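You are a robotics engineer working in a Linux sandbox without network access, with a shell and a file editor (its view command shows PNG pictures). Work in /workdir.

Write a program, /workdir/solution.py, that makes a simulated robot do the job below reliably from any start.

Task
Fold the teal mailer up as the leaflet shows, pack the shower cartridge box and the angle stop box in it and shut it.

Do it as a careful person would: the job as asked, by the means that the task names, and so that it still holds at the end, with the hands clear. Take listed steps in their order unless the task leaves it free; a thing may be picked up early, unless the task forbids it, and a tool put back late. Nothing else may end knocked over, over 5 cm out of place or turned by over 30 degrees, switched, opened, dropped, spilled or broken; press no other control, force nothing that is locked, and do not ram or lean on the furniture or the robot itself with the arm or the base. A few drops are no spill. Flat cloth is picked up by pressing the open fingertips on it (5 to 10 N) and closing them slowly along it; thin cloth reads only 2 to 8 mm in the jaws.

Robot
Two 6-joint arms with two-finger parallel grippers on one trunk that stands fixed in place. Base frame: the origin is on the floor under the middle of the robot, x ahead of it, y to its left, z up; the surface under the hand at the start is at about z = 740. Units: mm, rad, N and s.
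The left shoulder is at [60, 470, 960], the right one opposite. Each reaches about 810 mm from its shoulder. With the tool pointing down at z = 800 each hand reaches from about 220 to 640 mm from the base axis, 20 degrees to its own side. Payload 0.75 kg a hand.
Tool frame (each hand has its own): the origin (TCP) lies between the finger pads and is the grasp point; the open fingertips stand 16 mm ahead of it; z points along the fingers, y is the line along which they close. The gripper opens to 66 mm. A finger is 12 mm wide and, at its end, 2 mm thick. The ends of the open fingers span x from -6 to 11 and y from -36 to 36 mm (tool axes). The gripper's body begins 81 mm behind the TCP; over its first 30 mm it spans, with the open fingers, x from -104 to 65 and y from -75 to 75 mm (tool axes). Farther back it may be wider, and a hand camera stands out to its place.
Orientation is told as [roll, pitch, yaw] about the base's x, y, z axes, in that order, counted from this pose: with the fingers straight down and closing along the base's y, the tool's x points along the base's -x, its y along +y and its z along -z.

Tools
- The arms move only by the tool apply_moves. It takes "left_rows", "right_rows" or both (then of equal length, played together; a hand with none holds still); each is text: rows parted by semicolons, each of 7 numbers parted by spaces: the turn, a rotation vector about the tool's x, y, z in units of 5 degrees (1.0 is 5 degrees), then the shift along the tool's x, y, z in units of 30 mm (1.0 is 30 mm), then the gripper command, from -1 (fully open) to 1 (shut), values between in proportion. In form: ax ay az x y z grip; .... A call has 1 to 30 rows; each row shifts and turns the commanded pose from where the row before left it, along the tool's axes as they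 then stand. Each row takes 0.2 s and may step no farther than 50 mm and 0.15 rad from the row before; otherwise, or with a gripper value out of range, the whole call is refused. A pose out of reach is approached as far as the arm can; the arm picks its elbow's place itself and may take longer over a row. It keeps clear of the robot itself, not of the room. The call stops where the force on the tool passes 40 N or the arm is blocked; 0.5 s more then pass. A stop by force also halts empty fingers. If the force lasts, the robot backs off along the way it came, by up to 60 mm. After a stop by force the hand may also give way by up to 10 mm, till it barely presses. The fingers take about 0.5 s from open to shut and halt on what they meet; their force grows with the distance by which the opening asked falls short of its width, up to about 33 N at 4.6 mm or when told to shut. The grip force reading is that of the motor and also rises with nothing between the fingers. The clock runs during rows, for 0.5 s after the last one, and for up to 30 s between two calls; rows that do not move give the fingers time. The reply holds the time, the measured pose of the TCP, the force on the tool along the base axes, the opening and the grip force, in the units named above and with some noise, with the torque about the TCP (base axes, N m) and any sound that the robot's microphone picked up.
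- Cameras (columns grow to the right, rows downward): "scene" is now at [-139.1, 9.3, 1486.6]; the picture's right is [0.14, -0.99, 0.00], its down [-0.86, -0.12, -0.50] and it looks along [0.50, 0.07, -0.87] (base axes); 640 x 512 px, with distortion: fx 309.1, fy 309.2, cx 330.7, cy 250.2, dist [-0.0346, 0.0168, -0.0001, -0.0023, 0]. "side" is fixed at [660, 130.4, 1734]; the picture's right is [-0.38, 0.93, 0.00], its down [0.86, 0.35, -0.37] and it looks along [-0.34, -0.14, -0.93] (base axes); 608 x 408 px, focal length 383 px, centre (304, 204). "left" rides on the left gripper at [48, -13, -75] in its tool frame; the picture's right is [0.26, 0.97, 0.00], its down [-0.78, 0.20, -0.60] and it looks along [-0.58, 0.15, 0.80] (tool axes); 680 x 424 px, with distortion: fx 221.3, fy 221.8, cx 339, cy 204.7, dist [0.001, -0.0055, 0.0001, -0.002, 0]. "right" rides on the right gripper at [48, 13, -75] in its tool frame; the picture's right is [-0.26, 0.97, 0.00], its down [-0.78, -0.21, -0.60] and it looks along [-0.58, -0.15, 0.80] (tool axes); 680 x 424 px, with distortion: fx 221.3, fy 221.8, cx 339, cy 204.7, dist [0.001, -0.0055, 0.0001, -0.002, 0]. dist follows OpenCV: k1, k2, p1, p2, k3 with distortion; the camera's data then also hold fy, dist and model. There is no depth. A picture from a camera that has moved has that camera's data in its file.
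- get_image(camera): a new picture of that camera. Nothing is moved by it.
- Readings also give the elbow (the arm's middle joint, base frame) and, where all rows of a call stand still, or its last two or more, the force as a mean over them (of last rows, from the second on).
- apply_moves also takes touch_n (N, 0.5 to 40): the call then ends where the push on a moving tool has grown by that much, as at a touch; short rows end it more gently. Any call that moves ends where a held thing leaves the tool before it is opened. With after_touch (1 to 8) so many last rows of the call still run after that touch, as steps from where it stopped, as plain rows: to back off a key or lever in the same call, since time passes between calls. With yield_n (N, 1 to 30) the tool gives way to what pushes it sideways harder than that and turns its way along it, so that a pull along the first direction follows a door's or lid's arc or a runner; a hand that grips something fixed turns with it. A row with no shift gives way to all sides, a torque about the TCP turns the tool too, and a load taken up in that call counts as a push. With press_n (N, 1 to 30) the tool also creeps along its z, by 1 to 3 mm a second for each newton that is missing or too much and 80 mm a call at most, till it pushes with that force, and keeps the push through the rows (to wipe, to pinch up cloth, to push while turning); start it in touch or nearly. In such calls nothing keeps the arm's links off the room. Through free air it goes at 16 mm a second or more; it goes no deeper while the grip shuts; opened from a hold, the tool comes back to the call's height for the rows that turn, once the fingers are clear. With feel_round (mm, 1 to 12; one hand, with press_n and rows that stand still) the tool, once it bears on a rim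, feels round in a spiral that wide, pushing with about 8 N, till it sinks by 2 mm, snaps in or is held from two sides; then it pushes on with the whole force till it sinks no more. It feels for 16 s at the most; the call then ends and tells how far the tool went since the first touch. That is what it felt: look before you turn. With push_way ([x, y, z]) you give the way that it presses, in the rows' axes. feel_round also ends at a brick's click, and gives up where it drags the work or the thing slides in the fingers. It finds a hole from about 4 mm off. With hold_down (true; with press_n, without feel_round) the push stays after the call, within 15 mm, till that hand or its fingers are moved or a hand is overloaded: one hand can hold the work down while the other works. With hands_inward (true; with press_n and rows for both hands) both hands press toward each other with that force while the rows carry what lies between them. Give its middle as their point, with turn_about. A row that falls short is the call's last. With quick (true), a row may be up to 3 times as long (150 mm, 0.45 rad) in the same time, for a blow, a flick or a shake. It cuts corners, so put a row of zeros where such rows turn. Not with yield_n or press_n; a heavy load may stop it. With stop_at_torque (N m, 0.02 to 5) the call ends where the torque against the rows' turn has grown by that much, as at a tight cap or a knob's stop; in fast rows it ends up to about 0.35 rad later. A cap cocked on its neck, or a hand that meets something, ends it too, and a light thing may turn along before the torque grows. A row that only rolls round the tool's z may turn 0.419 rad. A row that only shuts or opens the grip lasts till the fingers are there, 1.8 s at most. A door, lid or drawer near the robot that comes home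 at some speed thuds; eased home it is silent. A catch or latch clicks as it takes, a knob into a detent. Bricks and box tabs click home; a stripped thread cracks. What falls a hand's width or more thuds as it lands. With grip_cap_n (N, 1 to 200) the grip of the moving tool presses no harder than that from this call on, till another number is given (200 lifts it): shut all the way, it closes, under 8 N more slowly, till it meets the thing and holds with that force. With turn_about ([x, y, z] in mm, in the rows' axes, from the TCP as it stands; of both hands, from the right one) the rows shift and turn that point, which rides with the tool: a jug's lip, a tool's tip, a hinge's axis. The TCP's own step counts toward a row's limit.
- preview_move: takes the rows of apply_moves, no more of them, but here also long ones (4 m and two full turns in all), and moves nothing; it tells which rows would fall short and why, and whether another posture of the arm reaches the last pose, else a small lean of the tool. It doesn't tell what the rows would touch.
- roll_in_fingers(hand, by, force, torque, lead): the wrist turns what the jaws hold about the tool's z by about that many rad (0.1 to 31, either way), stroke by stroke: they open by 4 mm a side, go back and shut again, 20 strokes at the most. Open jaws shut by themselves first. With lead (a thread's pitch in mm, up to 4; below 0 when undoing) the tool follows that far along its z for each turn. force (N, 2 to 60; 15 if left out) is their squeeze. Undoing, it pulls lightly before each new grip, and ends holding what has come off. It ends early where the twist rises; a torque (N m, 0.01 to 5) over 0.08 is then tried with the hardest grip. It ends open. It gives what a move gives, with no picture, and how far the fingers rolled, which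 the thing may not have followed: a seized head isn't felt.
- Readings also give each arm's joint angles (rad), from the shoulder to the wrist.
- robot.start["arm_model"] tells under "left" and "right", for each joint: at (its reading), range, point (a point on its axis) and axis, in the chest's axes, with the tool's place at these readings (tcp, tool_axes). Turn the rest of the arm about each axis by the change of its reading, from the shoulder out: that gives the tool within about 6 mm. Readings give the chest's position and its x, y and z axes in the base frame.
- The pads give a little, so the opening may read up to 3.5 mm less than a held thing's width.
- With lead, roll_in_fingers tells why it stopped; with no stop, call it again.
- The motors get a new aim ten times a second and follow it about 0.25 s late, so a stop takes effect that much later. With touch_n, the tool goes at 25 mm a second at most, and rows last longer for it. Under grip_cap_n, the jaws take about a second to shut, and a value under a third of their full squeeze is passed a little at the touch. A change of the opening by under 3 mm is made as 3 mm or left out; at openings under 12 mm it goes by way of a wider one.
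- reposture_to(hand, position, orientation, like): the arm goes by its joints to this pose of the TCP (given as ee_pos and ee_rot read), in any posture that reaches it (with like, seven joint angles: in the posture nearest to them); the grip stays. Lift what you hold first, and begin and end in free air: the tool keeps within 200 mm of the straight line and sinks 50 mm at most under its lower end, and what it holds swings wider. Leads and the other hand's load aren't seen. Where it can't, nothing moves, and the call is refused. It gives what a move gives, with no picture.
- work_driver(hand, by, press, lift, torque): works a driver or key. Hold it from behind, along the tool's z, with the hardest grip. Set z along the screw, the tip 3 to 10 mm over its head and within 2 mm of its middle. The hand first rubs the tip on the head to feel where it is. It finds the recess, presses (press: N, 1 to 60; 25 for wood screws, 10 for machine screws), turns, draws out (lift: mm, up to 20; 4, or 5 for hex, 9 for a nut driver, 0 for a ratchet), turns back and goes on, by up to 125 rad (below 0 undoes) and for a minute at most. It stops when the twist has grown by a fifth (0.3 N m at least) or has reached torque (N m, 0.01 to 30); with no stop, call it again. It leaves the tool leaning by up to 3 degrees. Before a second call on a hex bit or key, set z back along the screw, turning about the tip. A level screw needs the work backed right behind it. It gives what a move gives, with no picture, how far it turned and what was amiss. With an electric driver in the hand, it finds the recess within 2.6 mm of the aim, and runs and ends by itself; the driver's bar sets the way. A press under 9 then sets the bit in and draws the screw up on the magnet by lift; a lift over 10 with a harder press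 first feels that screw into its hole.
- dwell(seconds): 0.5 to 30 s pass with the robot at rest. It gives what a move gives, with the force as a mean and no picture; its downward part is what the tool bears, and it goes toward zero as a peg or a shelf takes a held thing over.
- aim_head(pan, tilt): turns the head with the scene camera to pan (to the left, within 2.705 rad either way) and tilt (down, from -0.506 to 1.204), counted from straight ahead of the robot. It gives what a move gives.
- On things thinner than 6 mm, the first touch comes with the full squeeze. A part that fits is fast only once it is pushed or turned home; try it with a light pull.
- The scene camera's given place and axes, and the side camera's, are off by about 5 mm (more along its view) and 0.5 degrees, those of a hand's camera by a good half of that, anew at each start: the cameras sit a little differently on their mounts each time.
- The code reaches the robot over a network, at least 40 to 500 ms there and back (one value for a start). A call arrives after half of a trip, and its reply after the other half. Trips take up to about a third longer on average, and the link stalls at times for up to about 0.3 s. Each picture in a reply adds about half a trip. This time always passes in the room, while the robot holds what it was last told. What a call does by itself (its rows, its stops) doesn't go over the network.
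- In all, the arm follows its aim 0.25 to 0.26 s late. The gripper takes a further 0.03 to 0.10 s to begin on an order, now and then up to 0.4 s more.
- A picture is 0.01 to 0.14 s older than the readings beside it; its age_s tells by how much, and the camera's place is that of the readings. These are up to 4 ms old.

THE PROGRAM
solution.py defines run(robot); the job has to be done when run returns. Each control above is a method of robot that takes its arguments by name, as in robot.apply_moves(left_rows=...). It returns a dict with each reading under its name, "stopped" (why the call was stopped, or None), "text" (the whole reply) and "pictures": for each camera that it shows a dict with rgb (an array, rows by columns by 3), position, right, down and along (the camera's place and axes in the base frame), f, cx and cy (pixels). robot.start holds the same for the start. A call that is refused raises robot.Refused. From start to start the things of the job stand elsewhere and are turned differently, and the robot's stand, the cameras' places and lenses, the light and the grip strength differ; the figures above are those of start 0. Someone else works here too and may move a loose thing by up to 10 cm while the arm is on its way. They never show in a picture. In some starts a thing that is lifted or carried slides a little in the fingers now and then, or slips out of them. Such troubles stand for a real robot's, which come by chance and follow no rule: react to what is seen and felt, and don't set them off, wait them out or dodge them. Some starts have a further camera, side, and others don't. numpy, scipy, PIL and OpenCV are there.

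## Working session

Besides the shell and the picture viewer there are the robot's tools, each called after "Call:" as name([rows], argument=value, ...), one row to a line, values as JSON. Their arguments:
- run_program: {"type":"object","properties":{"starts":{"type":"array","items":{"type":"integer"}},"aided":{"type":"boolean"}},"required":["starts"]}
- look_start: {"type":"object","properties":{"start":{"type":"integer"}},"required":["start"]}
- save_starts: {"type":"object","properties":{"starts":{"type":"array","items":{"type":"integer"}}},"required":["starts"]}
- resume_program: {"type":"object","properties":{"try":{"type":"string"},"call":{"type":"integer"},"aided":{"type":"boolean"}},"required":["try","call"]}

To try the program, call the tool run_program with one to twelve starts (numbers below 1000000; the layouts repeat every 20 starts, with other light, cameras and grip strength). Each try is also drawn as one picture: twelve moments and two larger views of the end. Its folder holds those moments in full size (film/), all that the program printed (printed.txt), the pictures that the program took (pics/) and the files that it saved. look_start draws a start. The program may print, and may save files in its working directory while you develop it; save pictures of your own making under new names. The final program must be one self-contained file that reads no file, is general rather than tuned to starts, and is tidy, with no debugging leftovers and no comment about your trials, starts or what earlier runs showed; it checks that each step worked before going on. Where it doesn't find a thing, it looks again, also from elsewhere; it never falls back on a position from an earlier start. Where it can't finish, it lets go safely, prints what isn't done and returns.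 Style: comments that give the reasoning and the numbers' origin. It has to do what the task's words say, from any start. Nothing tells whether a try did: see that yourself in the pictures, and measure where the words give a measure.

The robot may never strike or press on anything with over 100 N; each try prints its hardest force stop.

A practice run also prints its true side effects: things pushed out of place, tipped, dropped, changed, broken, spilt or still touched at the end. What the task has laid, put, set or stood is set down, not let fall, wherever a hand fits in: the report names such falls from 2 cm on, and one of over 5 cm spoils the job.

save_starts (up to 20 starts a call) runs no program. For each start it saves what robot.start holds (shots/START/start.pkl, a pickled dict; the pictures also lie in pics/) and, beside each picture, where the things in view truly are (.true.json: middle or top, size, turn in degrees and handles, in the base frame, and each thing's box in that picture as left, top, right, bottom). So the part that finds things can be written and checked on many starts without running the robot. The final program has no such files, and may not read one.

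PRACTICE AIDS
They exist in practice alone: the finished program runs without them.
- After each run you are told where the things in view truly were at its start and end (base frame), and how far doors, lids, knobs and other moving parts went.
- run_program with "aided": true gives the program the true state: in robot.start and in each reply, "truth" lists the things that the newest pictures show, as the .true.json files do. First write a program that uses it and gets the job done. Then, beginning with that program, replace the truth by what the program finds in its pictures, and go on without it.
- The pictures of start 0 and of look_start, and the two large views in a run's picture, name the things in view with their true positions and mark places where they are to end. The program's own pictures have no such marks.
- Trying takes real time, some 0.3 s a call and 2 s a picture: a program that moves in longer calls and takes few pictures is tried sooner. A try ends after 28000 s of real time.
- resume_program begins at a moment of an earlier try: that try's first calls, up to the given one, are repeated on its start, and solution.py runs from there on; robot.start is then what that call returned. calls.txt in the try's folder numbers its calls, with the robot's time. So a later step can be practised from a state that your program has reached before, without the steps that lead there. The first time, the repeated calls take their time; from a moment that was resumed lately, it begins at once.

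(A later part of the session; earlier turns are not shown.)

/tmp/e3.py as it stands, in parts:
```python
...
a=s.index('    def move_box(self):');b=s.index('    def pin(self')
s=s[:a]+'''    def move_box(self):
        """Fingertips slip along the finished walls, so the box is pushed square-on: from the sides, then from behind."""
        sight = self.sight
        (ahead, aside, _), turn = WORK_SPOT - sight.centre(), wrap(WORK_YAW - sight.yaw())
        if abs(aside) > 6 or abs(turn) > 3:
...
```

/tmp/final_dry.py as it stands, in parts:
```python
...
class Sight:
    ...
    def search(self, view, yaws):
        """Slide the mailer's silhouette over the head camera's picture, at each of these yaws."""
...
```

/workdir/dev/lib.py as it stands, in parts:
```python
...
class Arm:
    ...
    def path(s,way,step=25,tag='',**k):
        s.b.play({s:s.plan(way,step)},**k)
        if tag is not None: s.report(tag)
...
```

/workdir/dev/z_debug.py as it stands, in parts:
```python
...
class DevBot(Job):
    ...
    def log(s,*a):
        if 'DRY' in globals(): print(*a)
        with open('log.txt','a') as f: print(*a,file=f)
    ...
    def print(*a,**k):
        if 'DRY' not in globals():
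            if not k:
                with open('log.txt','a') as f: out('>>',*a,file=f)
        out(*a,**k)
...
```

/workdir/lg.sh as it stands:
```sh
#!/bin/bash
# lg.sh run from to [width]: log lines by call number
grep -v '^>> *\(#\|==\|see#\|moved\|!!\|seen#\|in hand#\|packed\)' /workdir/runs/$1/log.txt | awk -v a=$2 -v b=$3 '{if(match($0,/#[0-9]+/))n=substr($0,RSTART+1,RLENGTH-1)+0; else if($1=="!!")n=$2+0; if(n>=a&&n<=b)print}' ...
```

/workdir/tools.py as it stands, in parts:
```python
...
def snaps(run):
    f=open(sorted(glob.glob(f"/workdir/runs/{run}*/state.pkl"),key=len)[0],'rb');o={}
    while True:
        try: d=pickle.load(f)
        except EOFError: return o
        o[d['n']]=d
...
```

```bash
cd /workdir && for s in 1017 1010 1005; do echo == $s; n=$(grep -m1 "steer" runs/064_start$s/log.txt | sed 's/#\([0-9]*\).*/\1/'); ./lg.sh 064_start$s $((n-6)) $((n+40)) 200 | sed 's/ w[0-9.]* / /g' | head -26; done
```

```text
== 1017
#615 steady r[90.3 -11.4 53.4] e[-0.4 -0.4 -0.6] F[2 0 32] fer=90 rr=94 ir=85 ber=90
#621 steer [53.2 59.6] l[23.1 -29.3 98.1] e[-2.6 2. -4.2] F[6 3 0] r[90.3 -11.6 53.4] e[-0.4 -0.6 -0.6] F[1 1 31] lid=54 tuck=62
#624 insisted l[25.5 -29.3 103.8] e[-0.2 2.1 1.5] F[6 3 -1] lid=52 tuck=60 M=(346 0 741 y-92 t0)
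#625 steer [52 80] l[24.7 -22.6 96.9] e[-1. 1.2 0.7] F[5 1 1] r[90.2 -11.6 53.3] e[-0.5 -0.6 -0.7] F[2 0 30] lid=53 tuck=77 back=90
#628 insisted l[26.3 -22.6 97.2] e[0.6 1.2 1.] F[1 0 2] lid=54 tuck=75 M=(347 0 741 y-92 t0)
#629 steer [52 100] l[26.1 -18.3 90.7] e[0.4 -0.2 0.1] F[7 0 -1] r[90.2 -11.6 53.3] e[-0.5 -0.6 -0.7] F[1 0 32] lid=56 tuck=93 back=89
#629 insisted l[26.1 -18.3 90.7] e[0.4 -0.2 0.1] F[7 0 -1] 
#630 steer [53 117] l[26.2 -15.8 86.6] e[0.5 -1.7 0.2] F[7 0 0] r[90.2 -11.6 53.3] e[-0.5 -0.6 -0.7] F[0 0 32] lid=58 tuck=109 back=88
#632 insisted l[26.1 -14. 87.7] e[0.4 0.2 1.3] F[1 -3 3] lid=57 tuck=111
#633 steer [60 117] l[26.1 -15.8 79.4] e[0.4 2.7 2.] F[2 -2 3] r[90.2 -11.5 53.3] e[-0.5 -0.5 -0.7] F[0 0 31] lid=62 tuck=116
#634 insisted l[25.3 -17.8 77.1] e[-0.3 0.7 -0.3] F[3 -2 3] lid=63 tuck=113
#635 steer [66 116] l[25.2 -19.2 70.9] e[-0.5 1.8 0.6] F[1 -3 3] r[90.2 -11.5 53.3] e[-0.5 -0.5 -0.7] F[1 0 31] lid=68
#638 insisted l[24.8 -20.5 70.3] e[-0.9 0.4 -0.1] F[-4 -4 1] tuck=111 back=89
#639 steer [71 115] l[24.8 -20.9 66.2] e[-0.8 1.7 1.2] F[0 -3 5] r[90.2 -11.5 53.3] e[-0.5 -0.5 -0.7] F[1 0 31] lid=71
#641 insisted l[25.9 -22.5 65.1] e[0.3 0. 0.1] F[-1 -3 3] tuck=110 back=90
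!! 642 apply_moves stopped in row 3 (left hand): the held thing left the tool; the comman 
#643 follow (72, 162, 10, 40, 3) l[28. -34.6 64.5] e[2. -11. -5.8] F[-2 -1 1] lid=78 tuck=99 back=91
#644 follow (72, 166, 0, 54, 3) l[30.6 -49.5 69.7] e[4.6 -14.9 -5.3] F[-6 -3 2] 
#645 follow (75, 176, 0, 66.0, 3) l[27.6 -60.8 69.4] e[1.6 -9.5 -5.2] F[7 4 -1] lid=79
#646 follow (79, 176, 0, 66.0, 4) l[27.5 -61.9 65.8] e[1.5 -9.2 -3.7] F[1 2 3] lid=82 tuck=97
#647 follow (83, 176, 0, 66.0, 5) l[26.8 -64. 59.8] e[0.8 -10.3 -4.7] F[0 2 5] lid=86 front=89 tuck=93
#648 follow (86, 176, 0, 66.0, 5) l[26.4 -65.1 55.2] e[0.4 -10.9 -5.5] F[-1 0 4] lid=89 tuck=90
#650 off lid=91 tuck=88 M=(347 0 741 y-93 t0)
 see#656 slr 317 0.77 d(2.3 0.3 0.6) lid=96/91 tuck=84/88
== #656 tucking the lid in: lid=91 front=89 tuck=88 (347 0 741 y-93 t0)
>> pressing the lid home
== 1010
#616 steady r[89.2 -11.1 53.8] e[-1.1 -0.1 -0.2] F[-2 0 26] 
#620 steer [53.8 60.4] l[26.3 -32. 97.5] e[0.6 -0.1 -3.5] F[6 2 -1] r[89.2 -11.1 53.7] e[-1.1 -0.1 -0.3] F[-2 0 26] lid=54 tuck=65
#622 insisted l[25.2 -31.1 102.] e[-0.5 0.8 1.] F[7 2 -1] lid=53 tuck=63
#623 steer [52 80] l[24.7 -21.2 99.] e[-1. 2.7 2.9] F[3 -1 3] r[89.2 -11.1 53.7] e[-1.1 -0.1 -0.3] F[-2 0 26] or=89 back=89 lid=51 tuck=82
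#626 insisted l[24.2 -23.3 95.3] e[-1.5 0.6 -0.8] F[-5 -4 1] or=90 lid=54 tuck=80
#627 steer [52 100] l[24. -15.7 89.5] e[-1.7 2.4 -1.1] F[6 0 0] r[89.2 -11. 53.7] e[-1.1 -0. -0.3] F[-2 -1 26] tuck=101
#630 insisted l[24.1 -16.9 89.8] e[-1.5 1.3 -0.7] F[2 -1 -1] lid=55 tuck=100
#631 steer [53 117] l[24.3 -14.7 86.6] e[-1.4 -0.4 0.2] F[6 0 0] r[89.2 -11. 53.7] e[-1.1 -0. -0.3] F[-2 0 26] lid=56 tuck=113
#631 insisted l[24.3 -14.7 86.6] e[-1.4 -0.4 0.2] F[6 0 0] 
#632 steer [60 117] l[24.2 -17.5 79.2] e[-1.5 1.1 2.] F[1 -2 2] r[89.2 -11. 53.7] e[-1.1 -0. -0.3] F[-1 0 27] or=89 lid=61 tuck=116
#635 insisted l[25.4 -17.2 77.6] e[-0.3 1.4 0.4] F[-4 -2 2] or=90 back=90 tuck=118
#636 steer [66 116] l[24.7 -20.2 71.5] e[-1. 0.8 1.2] F[2 -1 2] r[89.2 -11. 53.7] e[-1.1 -0. -0.3] F[-2 2 26] lid=66
#637 insisted l[25. -20.4 70.7] e[-0.7 0.7 0.4] F[-7 -5 5] lid=67
#638 steer [71 115] l[25.3 -20.4 66.5] e[-0.4 2.2 1.6] F[-1 -2 4] r[89.2 -11. 53.7] e[-1.1 -0. -0.3] F[-2 1 27] lid=71
#641 insisted l[25.3 -21.7 64.] e[-0.4 1. -0.9] F[4 2 -1] lid=73 tuck=117
!! 642 apply_moves stopped in row 4 (left hand): the held thing left the tool; the comman 
#643 follow (72, 162, 10, 40, 3) l[33. -41.3 66.4] e[7. -17.7 -3.8] F[0 0 -2] or=89 back=92 lid=80 tuck=98 M=(351 3 742 y-91 t0)
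#644 follow (72, 166, 0, 54, 3) l[38.8 -56.9 85.1] e[12.8 -22.2 10.1] F[-4 -3 2] back=91
#645 follow (75, 176, 0, 66.0, 3) l[36.2 -74.5 81.4] e[10.2 -23. 6.9] F[6 4 -2] 
#646 follow (79, 176, 0, 66.0, 4) l[36.3 -73.8 77.6] e[10.3 -21. 8.1] F[0 0 2] 
#647 follow (83, 176, 0, 66.0, 5) l[35.7 -74.1 71.9] e[9.7 -20.3 7.4] F[-1 0 3] M=(351 3 741 y-91 t0)
#648 follow (86, 176, 0, 66.0, 5) l[35.7 -74.8 67.8] e[9.7 -20.5 7.1] F[-3 -1 3] lid=82 tuck=96
#650 off or=90 lid=84 tuck=95
 see#656 slr 359 0.78 d(-2.5 -6.4 -0.1) tuck=91/95
== #656 tucking the lid in: lid=84 tuck=95 (351 3 742 y-91 t0)
>> pressing the lid home
== 1005
#769 steady r[90.9 -13.1 52.1] e[0.2 -2.1 -1.9] F[0 0 25] 
#773 steer [51.7 61.7] l[24.9 -28.6 101.6] e[-0.8 1.1 -2.2] F[6 3 0] r[90.7 -13.4 52.] e[-0. -2.4 -2.] F[1 1 28] lid=51 tuck=63
#775 insisted l[25.6 -30.8 103.3] e[-0.1 -1. -0.5] F[4 3 -2] lid=50 tuck=60
#776 steer [52 80] l[25.7 -20. 98.4] e[0. 3.7 2.1] F[5 0 0] r[90.7 -13.4 52.] e[-0. -2.4 -2.] F[2 1 27] back=90 lid=51 tuck=79
#779 insisted l[25.2 -23.8 96.8] e[-0.5 -0.1 0.5] F[3 0 1] lid=54 tuck=72
#780 steer [52 100] l[25.1 -16.8 90.6] e[-0.6 1.1 -0.1] F[6 0 0] r[90.7 -13.4 52.] e[-0. -2.4 -2.] F[1 0 27] back=89 tuck=94
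#780 insisted l[25.1 -16.8 90.6] e[-0.6 1.1 -0.1] F[6 0 0] 
#781 steer [53 117] l[25.2 -13.8 85.9] e[-0.5 0.3 -0.6] F[4 -1 0] r[90.7 -13.4 52.] e[-0. -2.4 -2.] F[1 1 27] lid=56 tuck=110
#781 insisted l[25.2 -13.8 85.9] e[-0.5 0.3 -0.6] F[4 -1 0] 
#782 steer [60 117] l[25. -16. 78.4] e[-0.7 2.4 1.] F[-1 -2 2] r[90.7 -13.4 52.] e[-0. -2.4 -2.] F[1 0 27] lid=61 tuck=112 M=(352 4 741 y-90 t0)
#784 insisted l[25. -17.9 76.8] e[-0.7 0.5 -0.6] F[2 -2 0] lid=62 tuck=110
#785 steer [66 116] l[25.1 -19.1 70.3] e[-0.6 1.8 -0.2] F[0 -2 3] r[90.7 -13.4 52.] e[-0. -2.4 -2.] F[1 0 27] lid=67 tuck=111
#786 insisted l[24.9 -19.9 70.] e[-0.8 1. -0.5] F[3 -1 0] back=90 tuck=110
#787 steer [71 115] l[24.9 -20.2 66.8] e[-0.8 2.3 1.7] F[-1 -1 4] r[90.7 -13.4 52.] e[-0. -2.4 -2.] F[2 1 26] lid=69 tuck=111
#789 insisted l[25. -21.6 65.2] e[-0.7 0.8 0.1] F[-2 -2 4] lid=70 tuck=109
!! 790 apply_moves stopped in row 3 (left hand): the held thing left the tool; the comman 
#791 follow (72, 162, 10, 40, 3) l[27.8 -33.4 65.1] e[1.8 -10. -5.3] F[-4 0 1] back=91 lid=77 tuck=100
#792 follow (72, 166, 0, 54, 3) l[32.9 -52.9 71.3] e[6.9 -18.4 -3.8] F[-4 -1 1] 
#793 follow (75, 176, 0, 66.0, 3) l[30.4 -64. 71.8] e[4.4 -12.8 -2.8] F[6 5 -1] lid=78
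#794 follow (79, 176, 0, 66.0, 4) l[30.4 -65.4 67.4] e[4.4 -12.8 -2.3] F[0 2 3] lid=80 tuck=98
#795 follow (83, 176, 0, 66.0, 5) l[29.6 -68. 61.2] e[3.6 -14.3 -3.5] F[0 1 4] lid=85 tuck=94
#796 follow (86, 176, 0, 66.0, 5) l[29.6 -68.3 58.2] e[3.6 -14.1 -2.7] F[0 1 5] front=89 lid=87 tuck=93
#798 off rr=94 ir=85 lid=88 tuck=91
 see#803 slr 336 0.77 d(-1.1 -1.7 -1.2) lid=96/88 tuck=84/91
== #803 tucking the lid in: front=89 rr=94 ir=85 lid=88 tuck=91 (352 5 741 y-89 t0)
>> pressing the lid home
```

```bash
cd /workdir && for s in 1001 1002 1004 1005 1010 1012 1013 1017; do echo == $s; grep -A1 '^!!' runs/064_start$s/log.txt | grep -v '^--' | sed 's/  */ /g; s/\[ /[/g; s/ \]/]/g; s/apply_moves stopped in//; s/: the held thing left the tool; the comman/ LEFT/' | cut -c1-150 | paste - - | cut -c1-170; done; python3 - <<'E'
import sys;sys.path.insert(0,'/workdir')
from tools import snaps
S=snaps('064_start1010')
print([k for k in S if 636<k<650])
E
grep -rhi "left the tool" runs/0*/printed.txt | head -3 | cut -c1-400
```

```text
== 1001
!! 329 apply_moves heard: click	#329 seat r[87.7 -20.9 13.8] e[-2.3 2.1 6.8] F[2 -2 22] w8.5 bel=84 rr=80 ir=100
!! 394 apply_moves heard: click	#394 seat l[-84.8 -20. 11.1] e[5.2 3. 2.1] F[4 2 10] w9.4 front=89 bel=89 rl=81 il=100 back=89 M=(359 1 742 y-90 t0)
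!! 601  row 3 (left hand) LEFT 	#602 follow (72, 162, 10, 40, 3) l[28.7 -37. 65.7] e[2.7 -13.5 -4.6] F[-5 -2 3] w38.4 or=89 back=91 lid=78 tuck=99 M=(345 3 742 y-91 t0)
== 1002
!! 297  row 12 (right hand): the held thing left the tool; the comm 	#298 roll [90 97 50] r[82.8 -19.8 27.9] e[1. 3.2 -0.2] F[6 -1 4] w25.5 l[-90.6 0.2 46.6] e[0.2 0.1 -3
!! 304 apply_moves heard: click	#304 seat r[87.6 -19.9 12.9] e[-2.4 3.1 5.9] F[0 -1 22] w8.6 rr=80 ir=100
!! 399 apply_moves heard: click	#399 seat l[-83.5 -20.6 16.4] e[6.5 2.4 11.4] F[0 -2 25] w8.6 rl=80 il=100
!! 595  row 2 (left hand) LEFT 	#596 follow (72, 162, 10, 40, 3) l[29.6 -38. 66.6] e[3.6 -14.2 -3.4] F[-6 -2 2] w37.8 or=89 back=92 lid=79 tuck=99 M=(340 -6 742 y-90 t0)
== 1004
!! 421 apply_moves heard: click	#421 seat r[87.5 -20.7 9.9] e[-2.5 2.3 0.9] F[-5 1 10] w9.4 rr=81 back=89 ir=100 fer=90 wl=-1
!! 487 apply_moves heard: click	#487 seat l[-86.4 -21.3 8.] e[3.6 1.7 -1.] F[2 1 9] w9.2 bel=89 fel=89 rl=81 il=99 M=(354 -8 741 y-89 t0)
!! 695  row 1 (left hand) LEFT 	#696 insisted l[25.8 -21.5 65.3] e[0.1 1.2 0.4] F[3 -1 1] w42.2 back=90 lid=71 tuck=114 M=(346 -10 742 y-88 t0)
!! 697  row 3 (left hand) LEFT 	#698 follow (72, 162, 10, 40, 3) l[25.1 -32.2 67.] e[-0.9 -8.5 -3.2] F[-7 -1 3] w40.6 back=91 lid=76 tuck=100 M=(346 -10 741 y-88 t0)
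== 1005
!! 515  row 12 (right hand): the held thing left the tool; the comm 	#516 roll [90 97 50] r[81.6 -19.7 26.9] e[-0.3 3.3 -1.2] F[-2 1 3] w25.9 l[-91.4 -0.3 46.6] e[-0.8 -0
!! 520 apply_moves heard: click	#520 seat r[87.7 -19.3 13.4] e[-2.3 3.7 4.4] F[-3 1 15] w8.7 bel=79 rr=81 ir=100 ber=89
!! 586 apply_moves heard: click	#586 seat l[-86.2 -22. 13.4] e[3.8 1. 4.4] F[1 -1 17] w8.6 rl=81 il=100 bel=89 M=(352 -2 742 y-89 t0)
!! 790  row 3 (left hand) LEFT 	#791 follow (72, 162, 10, 40, 3) l[27.8 -33.4 65.1] e[1.8 -10. -5.3] F[-4 0 1] w39.0 back=91 lid=77 tuck=100
== 1010
!! 350 apply_moves heard: click	#350 seat r[88.6 -19.4 8.6] e[-1.4 3.6 -0.4] F[-1 0 11] w9.2 rr=82 ir=98
!! 419 apply_moves heard: click	#419 seat l[-85.7 -23. 11.1] e[4.3 0. 4.1] F[2 -1 20] w8.5 bel=89 rl=80 il=100
!! 642  row 4 (left hand) LEFT 	#643 follow (72, 162, 10, 40, 3) l[33. -41.3 66.4] e[7. -17.7 -3.8] F[0 0 -2] w39.6 or=89 back=92 lid=80 tuck=98 M=(351 3 742 y-91 t0)
== 1012
!! 368 apply_moves heard: click	#368 seat r[88.6 -20.2 8.3] e[-1.4 2.8 -0.7] F[-2 0 11] w9.3 ir=99 rr=81
!! 433 apply_moves heard: click	#433 seat l[-85. -21.2 13.9] e[5. 1.8 6.9] F[0 -2 22] w8.5 rl=81 il=100 M=(357 -1 741 y-94 t0)
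== 1013
!! 481 apply_moves heard: click	#481 seat r[87.5 -23. 8.6] e[-2.5 0. -0.4] F[-4 0 10] w9.4 fer=89 rr=81 ir=100 ber=89
!! 545 apply_moves heard: click	#545 seat l[-88.8 -18.3 11.5] e[1.2 4.7 4.5] F[0 0 22] w8.5 front=89 rl=81 back=89 il=100
!! 739  row 4 (left hand) LEFT 	#740 follow (72, 162, 10, 40, 3) l[27.8 -33.8 64.2] e[1.8 -10.1 -6.] F[-1 1 2] w40.0 front=89 or=90 back=91 tuck=99 lid=78
== 1017
!! 360  row 12 (right hand): the held thing left the tool; the comm 	#361 roll [90 97 50] r[82.2 -22.8 31.8] e[0.3 0.2 3.7] F[2 -1 3] w26.2 l[-92.8 -0.9 46.3] e[-2. -0.9 
!! 365 apply_moves heard: click	#365 seat r[87.3 -22.8 14.6] e[-2.7 0.2 5.6] F[-5 2 9] w9.4 rr=81 ir=100 ber=89 bel=77
!! 430 apply_moves heard: click	#430 seat l[-86.4 -22. 9.4] e[3.6 1. 0.4] F[3 1 10] w9.0 front=89 back=89 rl=82 il=99 M=(353 1 741 y-93 t0)
!! 642  row 3 (left hand) LEFT 	#643 follow (72, 162, 10, 40, 3) l[28. -34.6 64.5] e[2. -11. -5.8] F[-2 -1 1] w38.7 lid=78 tuck=99 back=91
[637, 638, 641, 643, 644, 645, 646, 647, 648]
!! 120 apply_moves stopped in row 2 (right hand): the held thing left the tool; the commanded pose is now the measured one 
!! 144 apply_moves stopped in row 2 (right hand): the held thing left the tool; the commanded pose is now the measured one 
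!! 145 apply_moves stopped in row 2 (right hand): the held thing left the tool; the commanded pose is now the measured one 
```

```bash
cd /workdir && python3 - <<'E'
import sys;sys.path.insert(0,'/workdir')
from tools import snaps
import numpy as np
from scipy.spatial.transform import Rotation as Ro
np.set_printoptions(precision=1,suppress=True)
S=snaps('064_start1010')
for k in sorted(S):
    if 636<k<672:
        r=S[k]['bot']['reading'];a=S[k]['parts'][0]
        p=np.array(r['left_ee_pos']);R=Ro.from_euler('xyz',r['left_ee_rot']).as_matrix()@np.diag([-1.,1,-1])
        print(k,'t',r['time_s'],'read-sent',p-a['sent'][0],np.degrees(Ro.from_matrix(R@a['sent'][1].T).as_rotvec()),'lag',a['lag'][:,0]*1000,'F',np.array(r['left_ft_force']), 'q',np.round(r['left_joint angles'],2).tolist()[4:])
E
sed -n 640,646p runs/064_start1010/calls.txt; ./lg.sh 064_start1010 657 675 150
```

```text
637 t 1621.6 read-sent [ -1.2   7.6 -10.3] [ 2.  -0.4 -0.3] lag [ -3.5 -23.9  -6.   24.4  -3.7  -3.1] F [-4.5  7.3  5.2] q [-0.56, 0.63, -0.11]
638 t 1623.5 read-sent [ 0.7  2.9 -5.1] [ 1.4 -0.5 -0.5] lag [ -3.5 -23.9  -6.   24.4  -3.7  -3.1] F [-2.2  0.7  4.4] q [-0.64, 0.61, -0.04]
641 t 1626.1 read-sent [  1.9   5.9 -19.8] [ 2.5 -0.4 -0.1] lag [ -3.5 -23.9  -6.   24.4  -3.7  -3.1] F [ 1.6 -3.9 -0.9] q [-0.65, 0.61, -0.02]
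643 t 1629.3 read-sent [ 1.   5.3 -9.7] [1.2 0.4 0.4] lag [ -3.5 -23.9  -6.   24.4  -3.7  -3.1] F [-0.2 -0.1 -2.4] q [-0.06, 0.79, -0.5]
644 t 1630.7 read-sent [-3.3  0.1  3. ] [ 0.1 -0.2 -0. ] lag [ -3.5 -23.9  -6.   24.4  -3.7  -3.1] F [-2.9  4.3  1.5] q [0.14, 0.93, -0.62]
645 t 1632.0 read-sent [ 0.9  3.2 -8.1] [0.7 0.3 0.1] lag [ -3.5 -23.9  -6.   24.4  -3.7  -3.1] F [ 3.9 -6.1 -2.1] q [0.14, 0.9, -0.6]
646 t 1633.2 read-sent [ 4.5 -0.2  6.8] [-0.8 -0.6  0.3] lag [ -3.5 -23.9  -6.   24.4  -3.7  -3.1] F [0.5 0.4 1.7] q [0.14, 0.88, -0.6]
647 t 1634.5 read-sent [ 5.2 -0.7  7.9] [-0.7 -0.6  0.4] lag [ -3.5 -23.9  -6.   24.4  -3.7  -3.1] F [0.3 0.8 3.3] q [0.14, 0.88, -0.6]
648 t 1635.8 read-sent [ 4.1 -1.1  7.6] [-0.5 -0.4  0.5] lag [ -3.5 -23.9  -6.   24.4  -3.7  -3.1] F [-0.8  3.3  3.2] q [0.14, 0.87, -0.6]
650 t 1653.7 read-sent [ -2.4   5.5 -10.4] [ 1.4  0.4 -0. ] lag [ -3.5   3.4 -14.6   8.3   2.1  -5.3] F [-0.2  1.1 -2.6] q [0.11, 1.0, -0.57]
653 t 1663.7 read-sent [-1.4 -1.  -2.6] [-0.1  0.7 -0.3] lag [  6.2   2.7  -6.4 -12.5  -2.8  13.3] F [ 2.6 -3.  -0.3] q [0.43, 0.79, -1.17]
654 t 1663.7 read-sent [-1.4 -1.  -2.6] [-0.1  0.7 -0.3] lag [  6.2   2.7  -6.4 -12.5  -2.8  13.3] F [ 2.6 -3.  -0.3] q [0.43, 0.79, -1.17]
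655 t 1663.7 read-sent [-1.4 -1.  -2.6] [-0.1  0.7 -0.3] lag [  6.2   2.7  -6.4 -12.5  -2.8  13.3] F [ 2.6 -3.  -0.3] q [0.43, 0.79, -1.17]
656 t 1663.7 read-sent [-1.4 -1.  -2.6] [-0.1  0.7 -0.3] lag [  6.2   2.7  -6.4 -12.5  -2.8  13.3] F [ 2.6 -3.  -0.3] q [0.43, 0.79, -1.17]
664 t 1679.8 read-sent [ 2.6 -4.9 10.3] [-1.1 -0.7 -0.1] lag [ 2.1 -2.8  0.3 -8.4  0.5  6.7] F [ 0.9 -0.3  3.6] q [0.13, 0.84, -0.7]
665 t 1682.0 read-sent [ 3.6 -5.  10.5] [-1.4 -0.9  0.1] lag [ 2.1 -2.8  0.3 -8.4  0.5  6.7] F [ 0.8 -0.3  4.9] q [0.13, 0.83, -0.7]
666 t 1684.1 read-sent [ 3.9 -4.9 10.9] [-1.6 -0.9  0.3] lag [ 2.1 -2.8  0.3 -8.4  0.5  6.7] F [ 1.6 -2.8  4.6] q [0.13, 0.82, -0.7]
667 t 1686.2 read-sent [ 3.6 -4.7  9.4] [-1.4 -0.9  0.3] lag [ 2.1 -2.8  0.3 -8.4  0.5  6.7] F [ 1.  -0.6  3.4] q [0.13, 0.81, -0.7]
668 t 1687.1 read-sent [4.  0.3 5. ] [-0.6 -0.3  0.6] lag [ 2.1 -2.8  0.3 -8.4  0.5  6.7] F [-2.5  4.8  3.1] q [0.13, 0.82, -0.7]
671 t 1722.0 read-sent [ -4.2   3.7 -10.7] [ 1.   0.4 -0.4] lag [  2.1   3.  -13.    1.3   8.    2.2] F [-0.4  0.1 -3.3] q [0.1, 1.03, -0.65]
640 1625.2 s apply_moves
641 1626.1 s apply_moves
642 1628.3 s apply_moves
643 1629.3 s apply_moves
644 1630.7 s apply_moves
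645 1632.0 s apply_moves
646 1633.2 s apply_moves
#664 lid 87 l[-3.5 -29.5 62.9] e[0.5 2.1 3.1] F[0 1 4] M=(351 3 741 y-91 t0)
#665 lid 88 l[-3.4 -29.5 60.2] e[0.6 2.3 2.5] F[0 1 5] lid=86 front=89 tuck=93
#666 lid 90 l[-3.7 -29.8 58.] e[0.3 2. 2.2] F[3 2 5] lid=88 tuck=91
#667 lid 91 l[-4.3 -30.3 54.] e[-0.3 1.6 0.1] F[1 1 3] lid=91 tuck=88
#668 insisted l[-4.4 -30.7 53.3] e[-0.4 1.1 -0.6] F[-5 -3 3] lid=92
#671 off M=(351 2 741 y-91 t0)
 see#675 slr 355 0.80 d(-1.0 -6.0 -0.2) tuck=92/88
== #675 pressing the lid home: lid=92 front=89 tuck=88 (351 2 741 y-91 t0)
>> END 676 ber=89 or=90 rr=95 ir=84 wr=91 fer=89 back=91 lid=92 front=89 tuck=88 bel=89 ol=90 fel=89 rl=95 il=84 wl=90 M=(351 2 741 y-91 t0)
```

```bash
cd /workdir && python3 - <<'E'
import sys,re;sys.path.insert(0,'/workdir')
from tools import snaps
import numpy as np
np.set_printoptions(precision=0,suppress=True,linewidth=200)
for s in (1001,1002,1004,1005,1010,1012,1013,1017):
    S=snaps('064_start%d'%s);L=open('runs/064_start%d/log.txt'%s).read()
    n=int(re.search(r'#(\d+) steer',L).group(1));ks=sorted(S)
    b=max(k for k in ks if k<n)
    f=int(re.findall(r'#(\d+) follow',L)[0])
    print(s,'steady',b,'steer',n,'lag before',S[b]['parts'][0]['lag'][:,0]*1000,'after',S[n]['parts'][0]['lag'][:,0]*1000,'band',S[n]['parts'][0]['lag'][:,1]*1000,'extra',S[f]['parts'][0]['extra'])
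    big=[(k,i,np.round(S[k]['parts'][i]['lag'][:,0]*1000).astype(int).tolist()) for k in ks for i in (0,1) if np.abs(S[k]['parts'][i]['lag'][:3,0]).max()>.016]
    seen=set();o=[]
    for k,i,l in big:
        if (i,tuple(l)) not in seen: seen.add((i,tuple(l)));m=re.search(r'#%d (\S+)'%k,L);o.append(f"{k}{'lr'[i]}:{m.group(1) if m else ''}{l[:3]}")
    print('    ',' '.join(o)[:600])
E
```

```text
1001 steady 578 steer 583 lag before [ 3. -0. -1. -4. -4.  6.] after [ 4. -9.  4.  4. -8.  2.] band [ 5. 11.  7.  5.  2.  8.] extra [-3. -1. -2.]
     422l:[-1, -16, 5] 425l:gripped[-1, -16, 7] 426l:carried[-1, -17, 7] 427l:carried[-1, -17, 4] 428l:carried[-1, -17, 4] 486r:free[0, -18, 16] 578r:steady[-17, 4, 8] 630l:off[1, 6, -26] 631l:[5, 10, -24] 635l:[20, 10, -26]
1002 steady 572 steer 577 lag before [ -0.   6. -16.  -1.   4.   5.] after [  0.  -5. -13.   6.   6.  -1.] band [ 5. 11.  8.  3.  2.  5.] extra [-5. -0. -2.]
     148r:pinch[-1, -18, 22] 392r:roll[14, 10, -18] 461r:[9, 2, -18] 522l:free[3, -1, -16] 563l:off[3, 3, -25]
1004 steady 676 steer 680 lag before [-2. -2. -2. -1.  1. -4.] after [  1. -14.  13.   2.  -3.  -6.] band [ 4. 12.  8.  5.  2.  8.] extra [-1. -3. -2.]
     238r:pinch[-1, -16, 7] 483r:roll[-5, 14, -17] 542r:[-6, 19, -25] 556r:carried[-5, -3, -18] 676r:steady[-16, -4, -4]
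1005 steady 769 steer 773 lag before [ 5. -2. -2. -6. -4.  7.] after [ 5. -3. -7.  2. -0.  7.] band [ 5. 12.  7.  7.  2.  9.] extra [-3. -0.  0.]
     303r:pinch[0, -17, 19] 353r:pinch[-1, -18, 23] 365r:push[-1, -11, 20] 371r:front[-1, -15, 19] 475r:pinch[-3, -11, 21] 477r:[-1, -8, 20] 500r:[-4, -10, 19]
1010 steady 616 steer 620 lag before [ -3. -18.  -1.  35.  -2. -17.] after [ -4. -24.  -6.  24.  -4.  -3.] band [ 6. 11.  6.  2.  1.  4.] extra [-5. -1.  1.]
     3l:[-7, -28, 7] 5l:[0, -21, -5] 8l:[0, -30, -1] 10l:[4, -20, -7] 12l:[5, -13, -19] 14l:[3, -31, -3] 16l:[3, -27, -12] 18l:[1, -26, -15] 22r:[-4, -9, 18] 55l:carried[2, -18, -5] 56l:carried[2, -18, -9] 58l:carried[2, -18, -2] 60l:carried[2, -18, 0] 108l:[-5, -18, -7] 116l:drag[0, -17, -8] 140l:pinch[9, -21, 0] 140r:pinch[-6, -43, 11] 175l:pinch[3, -18, 0] 196r:front[0, -20, 22] 211l:swung[6, -18, -1] 221r:back[1, -12, 17] 243l:slid[3, -28, -10] 266l:[1, -18, -3] 319l:under[6, -19, -11] 359r:[-1, -6, 16] 374l:pinch[4, -26, -1] 375l:[-4, -19, -2] 379l:[-18, 0, -1] 443l:[2, -13, 16] 453l:carried[2
1012 steady 619 steer 625 lag before [  3.   4.   8.   1. -15.   2.] after [ 1. -4.  6.  4. -9.  1.] band [ 4. 12.  7.  5.  2.  6.] extra [-3. -1. -0.]
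     215r:pinch[4, -14, 19] 300r:ear[4, 1, 17] 487r:[-3, -13, 21] 490r:gripped[-3, -14, 22] 491r:carried[-3, -18, 23] 492r:carried[-3, -18, 21] 494r:carried[-3, -18, 21] 506r:[2, -16, 17] 517r:gripped[1, -16, 20] 523r:free[-2, -20, 19] 526r:[-3, -12, 19] 546r:[-1, -9, 20] 571r:[-5, -11, 21] 590l:lid[2, -16, 29] 601r:[-3, -12, 18] 607r:steady[-6, 0, 16] 650r:[-1, -13, 17] 659r:lid[-3, -14, 19] 669r:[-3, -15, 21] 673r:[-3, -9, 16]
1013 steady 717 steer 721 lag before [-17.  -1.   2.  21.   8. -31.] after [-12.  -7.   6.  24.  -4. -20.] band [ 6. 11.  7.  4.  2.  7.] extra [-4.  0.  1.]
     22r:[-1, -9, -17] 24r:[3, -16, -17] 27r:[1, -21, -14] 29r:[9, -19, -7] 34r:[5, -23, -3] 36r:[4, -23, -15] 38r:[2, -28, -7] 79r:[1, -20, -8] 82r:gripped[3, -19, -10] 83r:carried[3, -23, -10] 84r:carried[3, -19, -10] 85r:carried[2, -19, -10] 89r:carried[2, -19, -5] 90r:carried[2, -18, -8] 95r:[-3, -22, -9] 104r:drag[8, -29, -5] 106r:[-2, -23, -8] 115r:drag[6, -22, -6] 117r:[-4, -17, -11] 125r:drag[5, -27, -8] 127r:[1, -22, -6] 136r:drag[9, -20, 1] 138r:[-1, -22, -6] 147r:drag[8, -25, -3] 149r:[2, -20, -6] 159r:drag[10, -28, 0] 161r:[-1, -22, 3] 169r:drag[1, -28, 5] 171r:[1, -26, -4] 180r:drag[6,
1017 steady 615 steer 621 lag before [-1. -1. -2.  3. -2. -1.] after [-3. -9. 11.  6. -9. -4.] band [ 5. 11.  8.  4.  2.  7.] extra [-2. -2. -1.]
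     71r:[3, 6, -18] 180r:pinch[2, -49, 8] 205r:pinch[4, -22, 17] 253r:push[-4, -18, 15] 484r:[17, 6, -13] 493r:gripped[5, -1, -17] 497r:carried[5, -7, -18] 499r:carried[-3, 12, -20] 501r:carried[-5, 7, -20] 503r:carried[-5, 7, -20] 504r:carried[-5, 6, -21] 521r:gripped[1, 11, -23] 527r:free[-4, 10, -22] 571r:[0, 14, -22] 594r:[0, 15, -21]
```

```bash
cd /workdir && ls && wc -l dev/*.py && grep -n "sinks\|itertools\|arm.extra\|\.extra" dev/*.py
```

```text
__pycache__
corners.sh
dev
dry.py
dryall.sh
dryfinal.sh
final.py
lg.sh
mk.sh
old
pics
reach.py
reach_steps.txt
replay.py
runs
sheet.py
shots
solution.py
start0
tools.py
    81 dev/a_math.py
    94 dev/b_model.py
   229 dev/c_arm.py
   432 dev/d_sight.py
    74 dev/e_bot.py
  1027 dev/f_job.py
    18 dev/g_run.py
   192 dev/lib.py
   112 dev/vis.py
    17 dev/x1.py
    31 dev/x10.py
    29 dev/x11.py
    30 dev/x12.py
    17 dev/x13.py
     9 dev/x14.py
    12 dev/x15.py
     7 dev/x16.py
     7 dev/x17.py
    11 dev/x18.py
    13 dev/x19.py
    23 dev/x2.py
     4 dev/x20.py
    26 dev/x21.py
     2 dev/x22.py
     9 dev/x3.py
    14 dev/x30.py
    14 dev/x31.py
     9 dev/x32.py
    12 dev/x33.py
    10 dev/x34.py
     9 dev/x35.py
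     5 dev/x4.py
    25 dev/x5.py
    30 dev/x6.py
    27 dev/x7.py
    25 dev/x8.py
    31 dev/x9.py
   105 dev/z_debug.py
  2822 total
dev/a_math.py:11:import itertools
dev/c_arm.py:119:        self.force, self.extra, self.lean, self.give = np.zeros(3), np.zeros(3), np.zeros(6), np.zeros(6)
dev/c_arm.py:168:        give = np.cross(axes, p - points) @ (force + self.extra * force.any()) / STIFFNESS
dev/c_arm.py:207:            extra = self.extra + 0.7 * np.linalg.solve(levers.T @ (levers / STIFFNESS[:, None]), short)
dev/c_arm.py:208:            self.extra = extra / max(1, np.linalg.norm(extra) / most)
dev/e_bot.py:63:            arm.extra = np.zeros(3)
dev/f_job.py:970:        sinks = itertools.cycle((0.6, 1.3, 2.0, 0))
dev/f_job.py:971:        self.step('lifting the front wall', self.bent(19, 'front'), lambda: self.pinch_front(next(sinks)), 12)
dev/lib.py:118:        print(f"#{s.b.n} {s.h[0]} {tag}",m(p),'e',m(p)-m(s.p),'F',m(s.force())-m(np.zeros(3)),('w%.1f'%r[s.h+'_opening']) if 1<r[s.h+'_opening']<64 else '',s.b.extra(),s.b.tr())
dev/lib.py:156:                print('!!',r['stopped'],s.extra())
dev/z_debug.py:38:        if r.get('stopped') or 'short' in r.get('text','') or s.extra(r): s.log('!!',s.n,control,(r.get('stopped') or '')[:70],s.extra(r)[:200])
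dev/z_debug.py:96:        import traceback;print('TROUBLE',e,[f.name+':%d'%f.lineno for f in traceback.extract_tb(e.__traceback__)][2:])
dev/z_debug.py:104:        self.bot.log('   reach',[f.name+':%d'%f.lineno for f in traceback.extract_stack()][-7:-2],np.round(q-self.offsets,2).tolist(),'left %.1f'%left);raise
```

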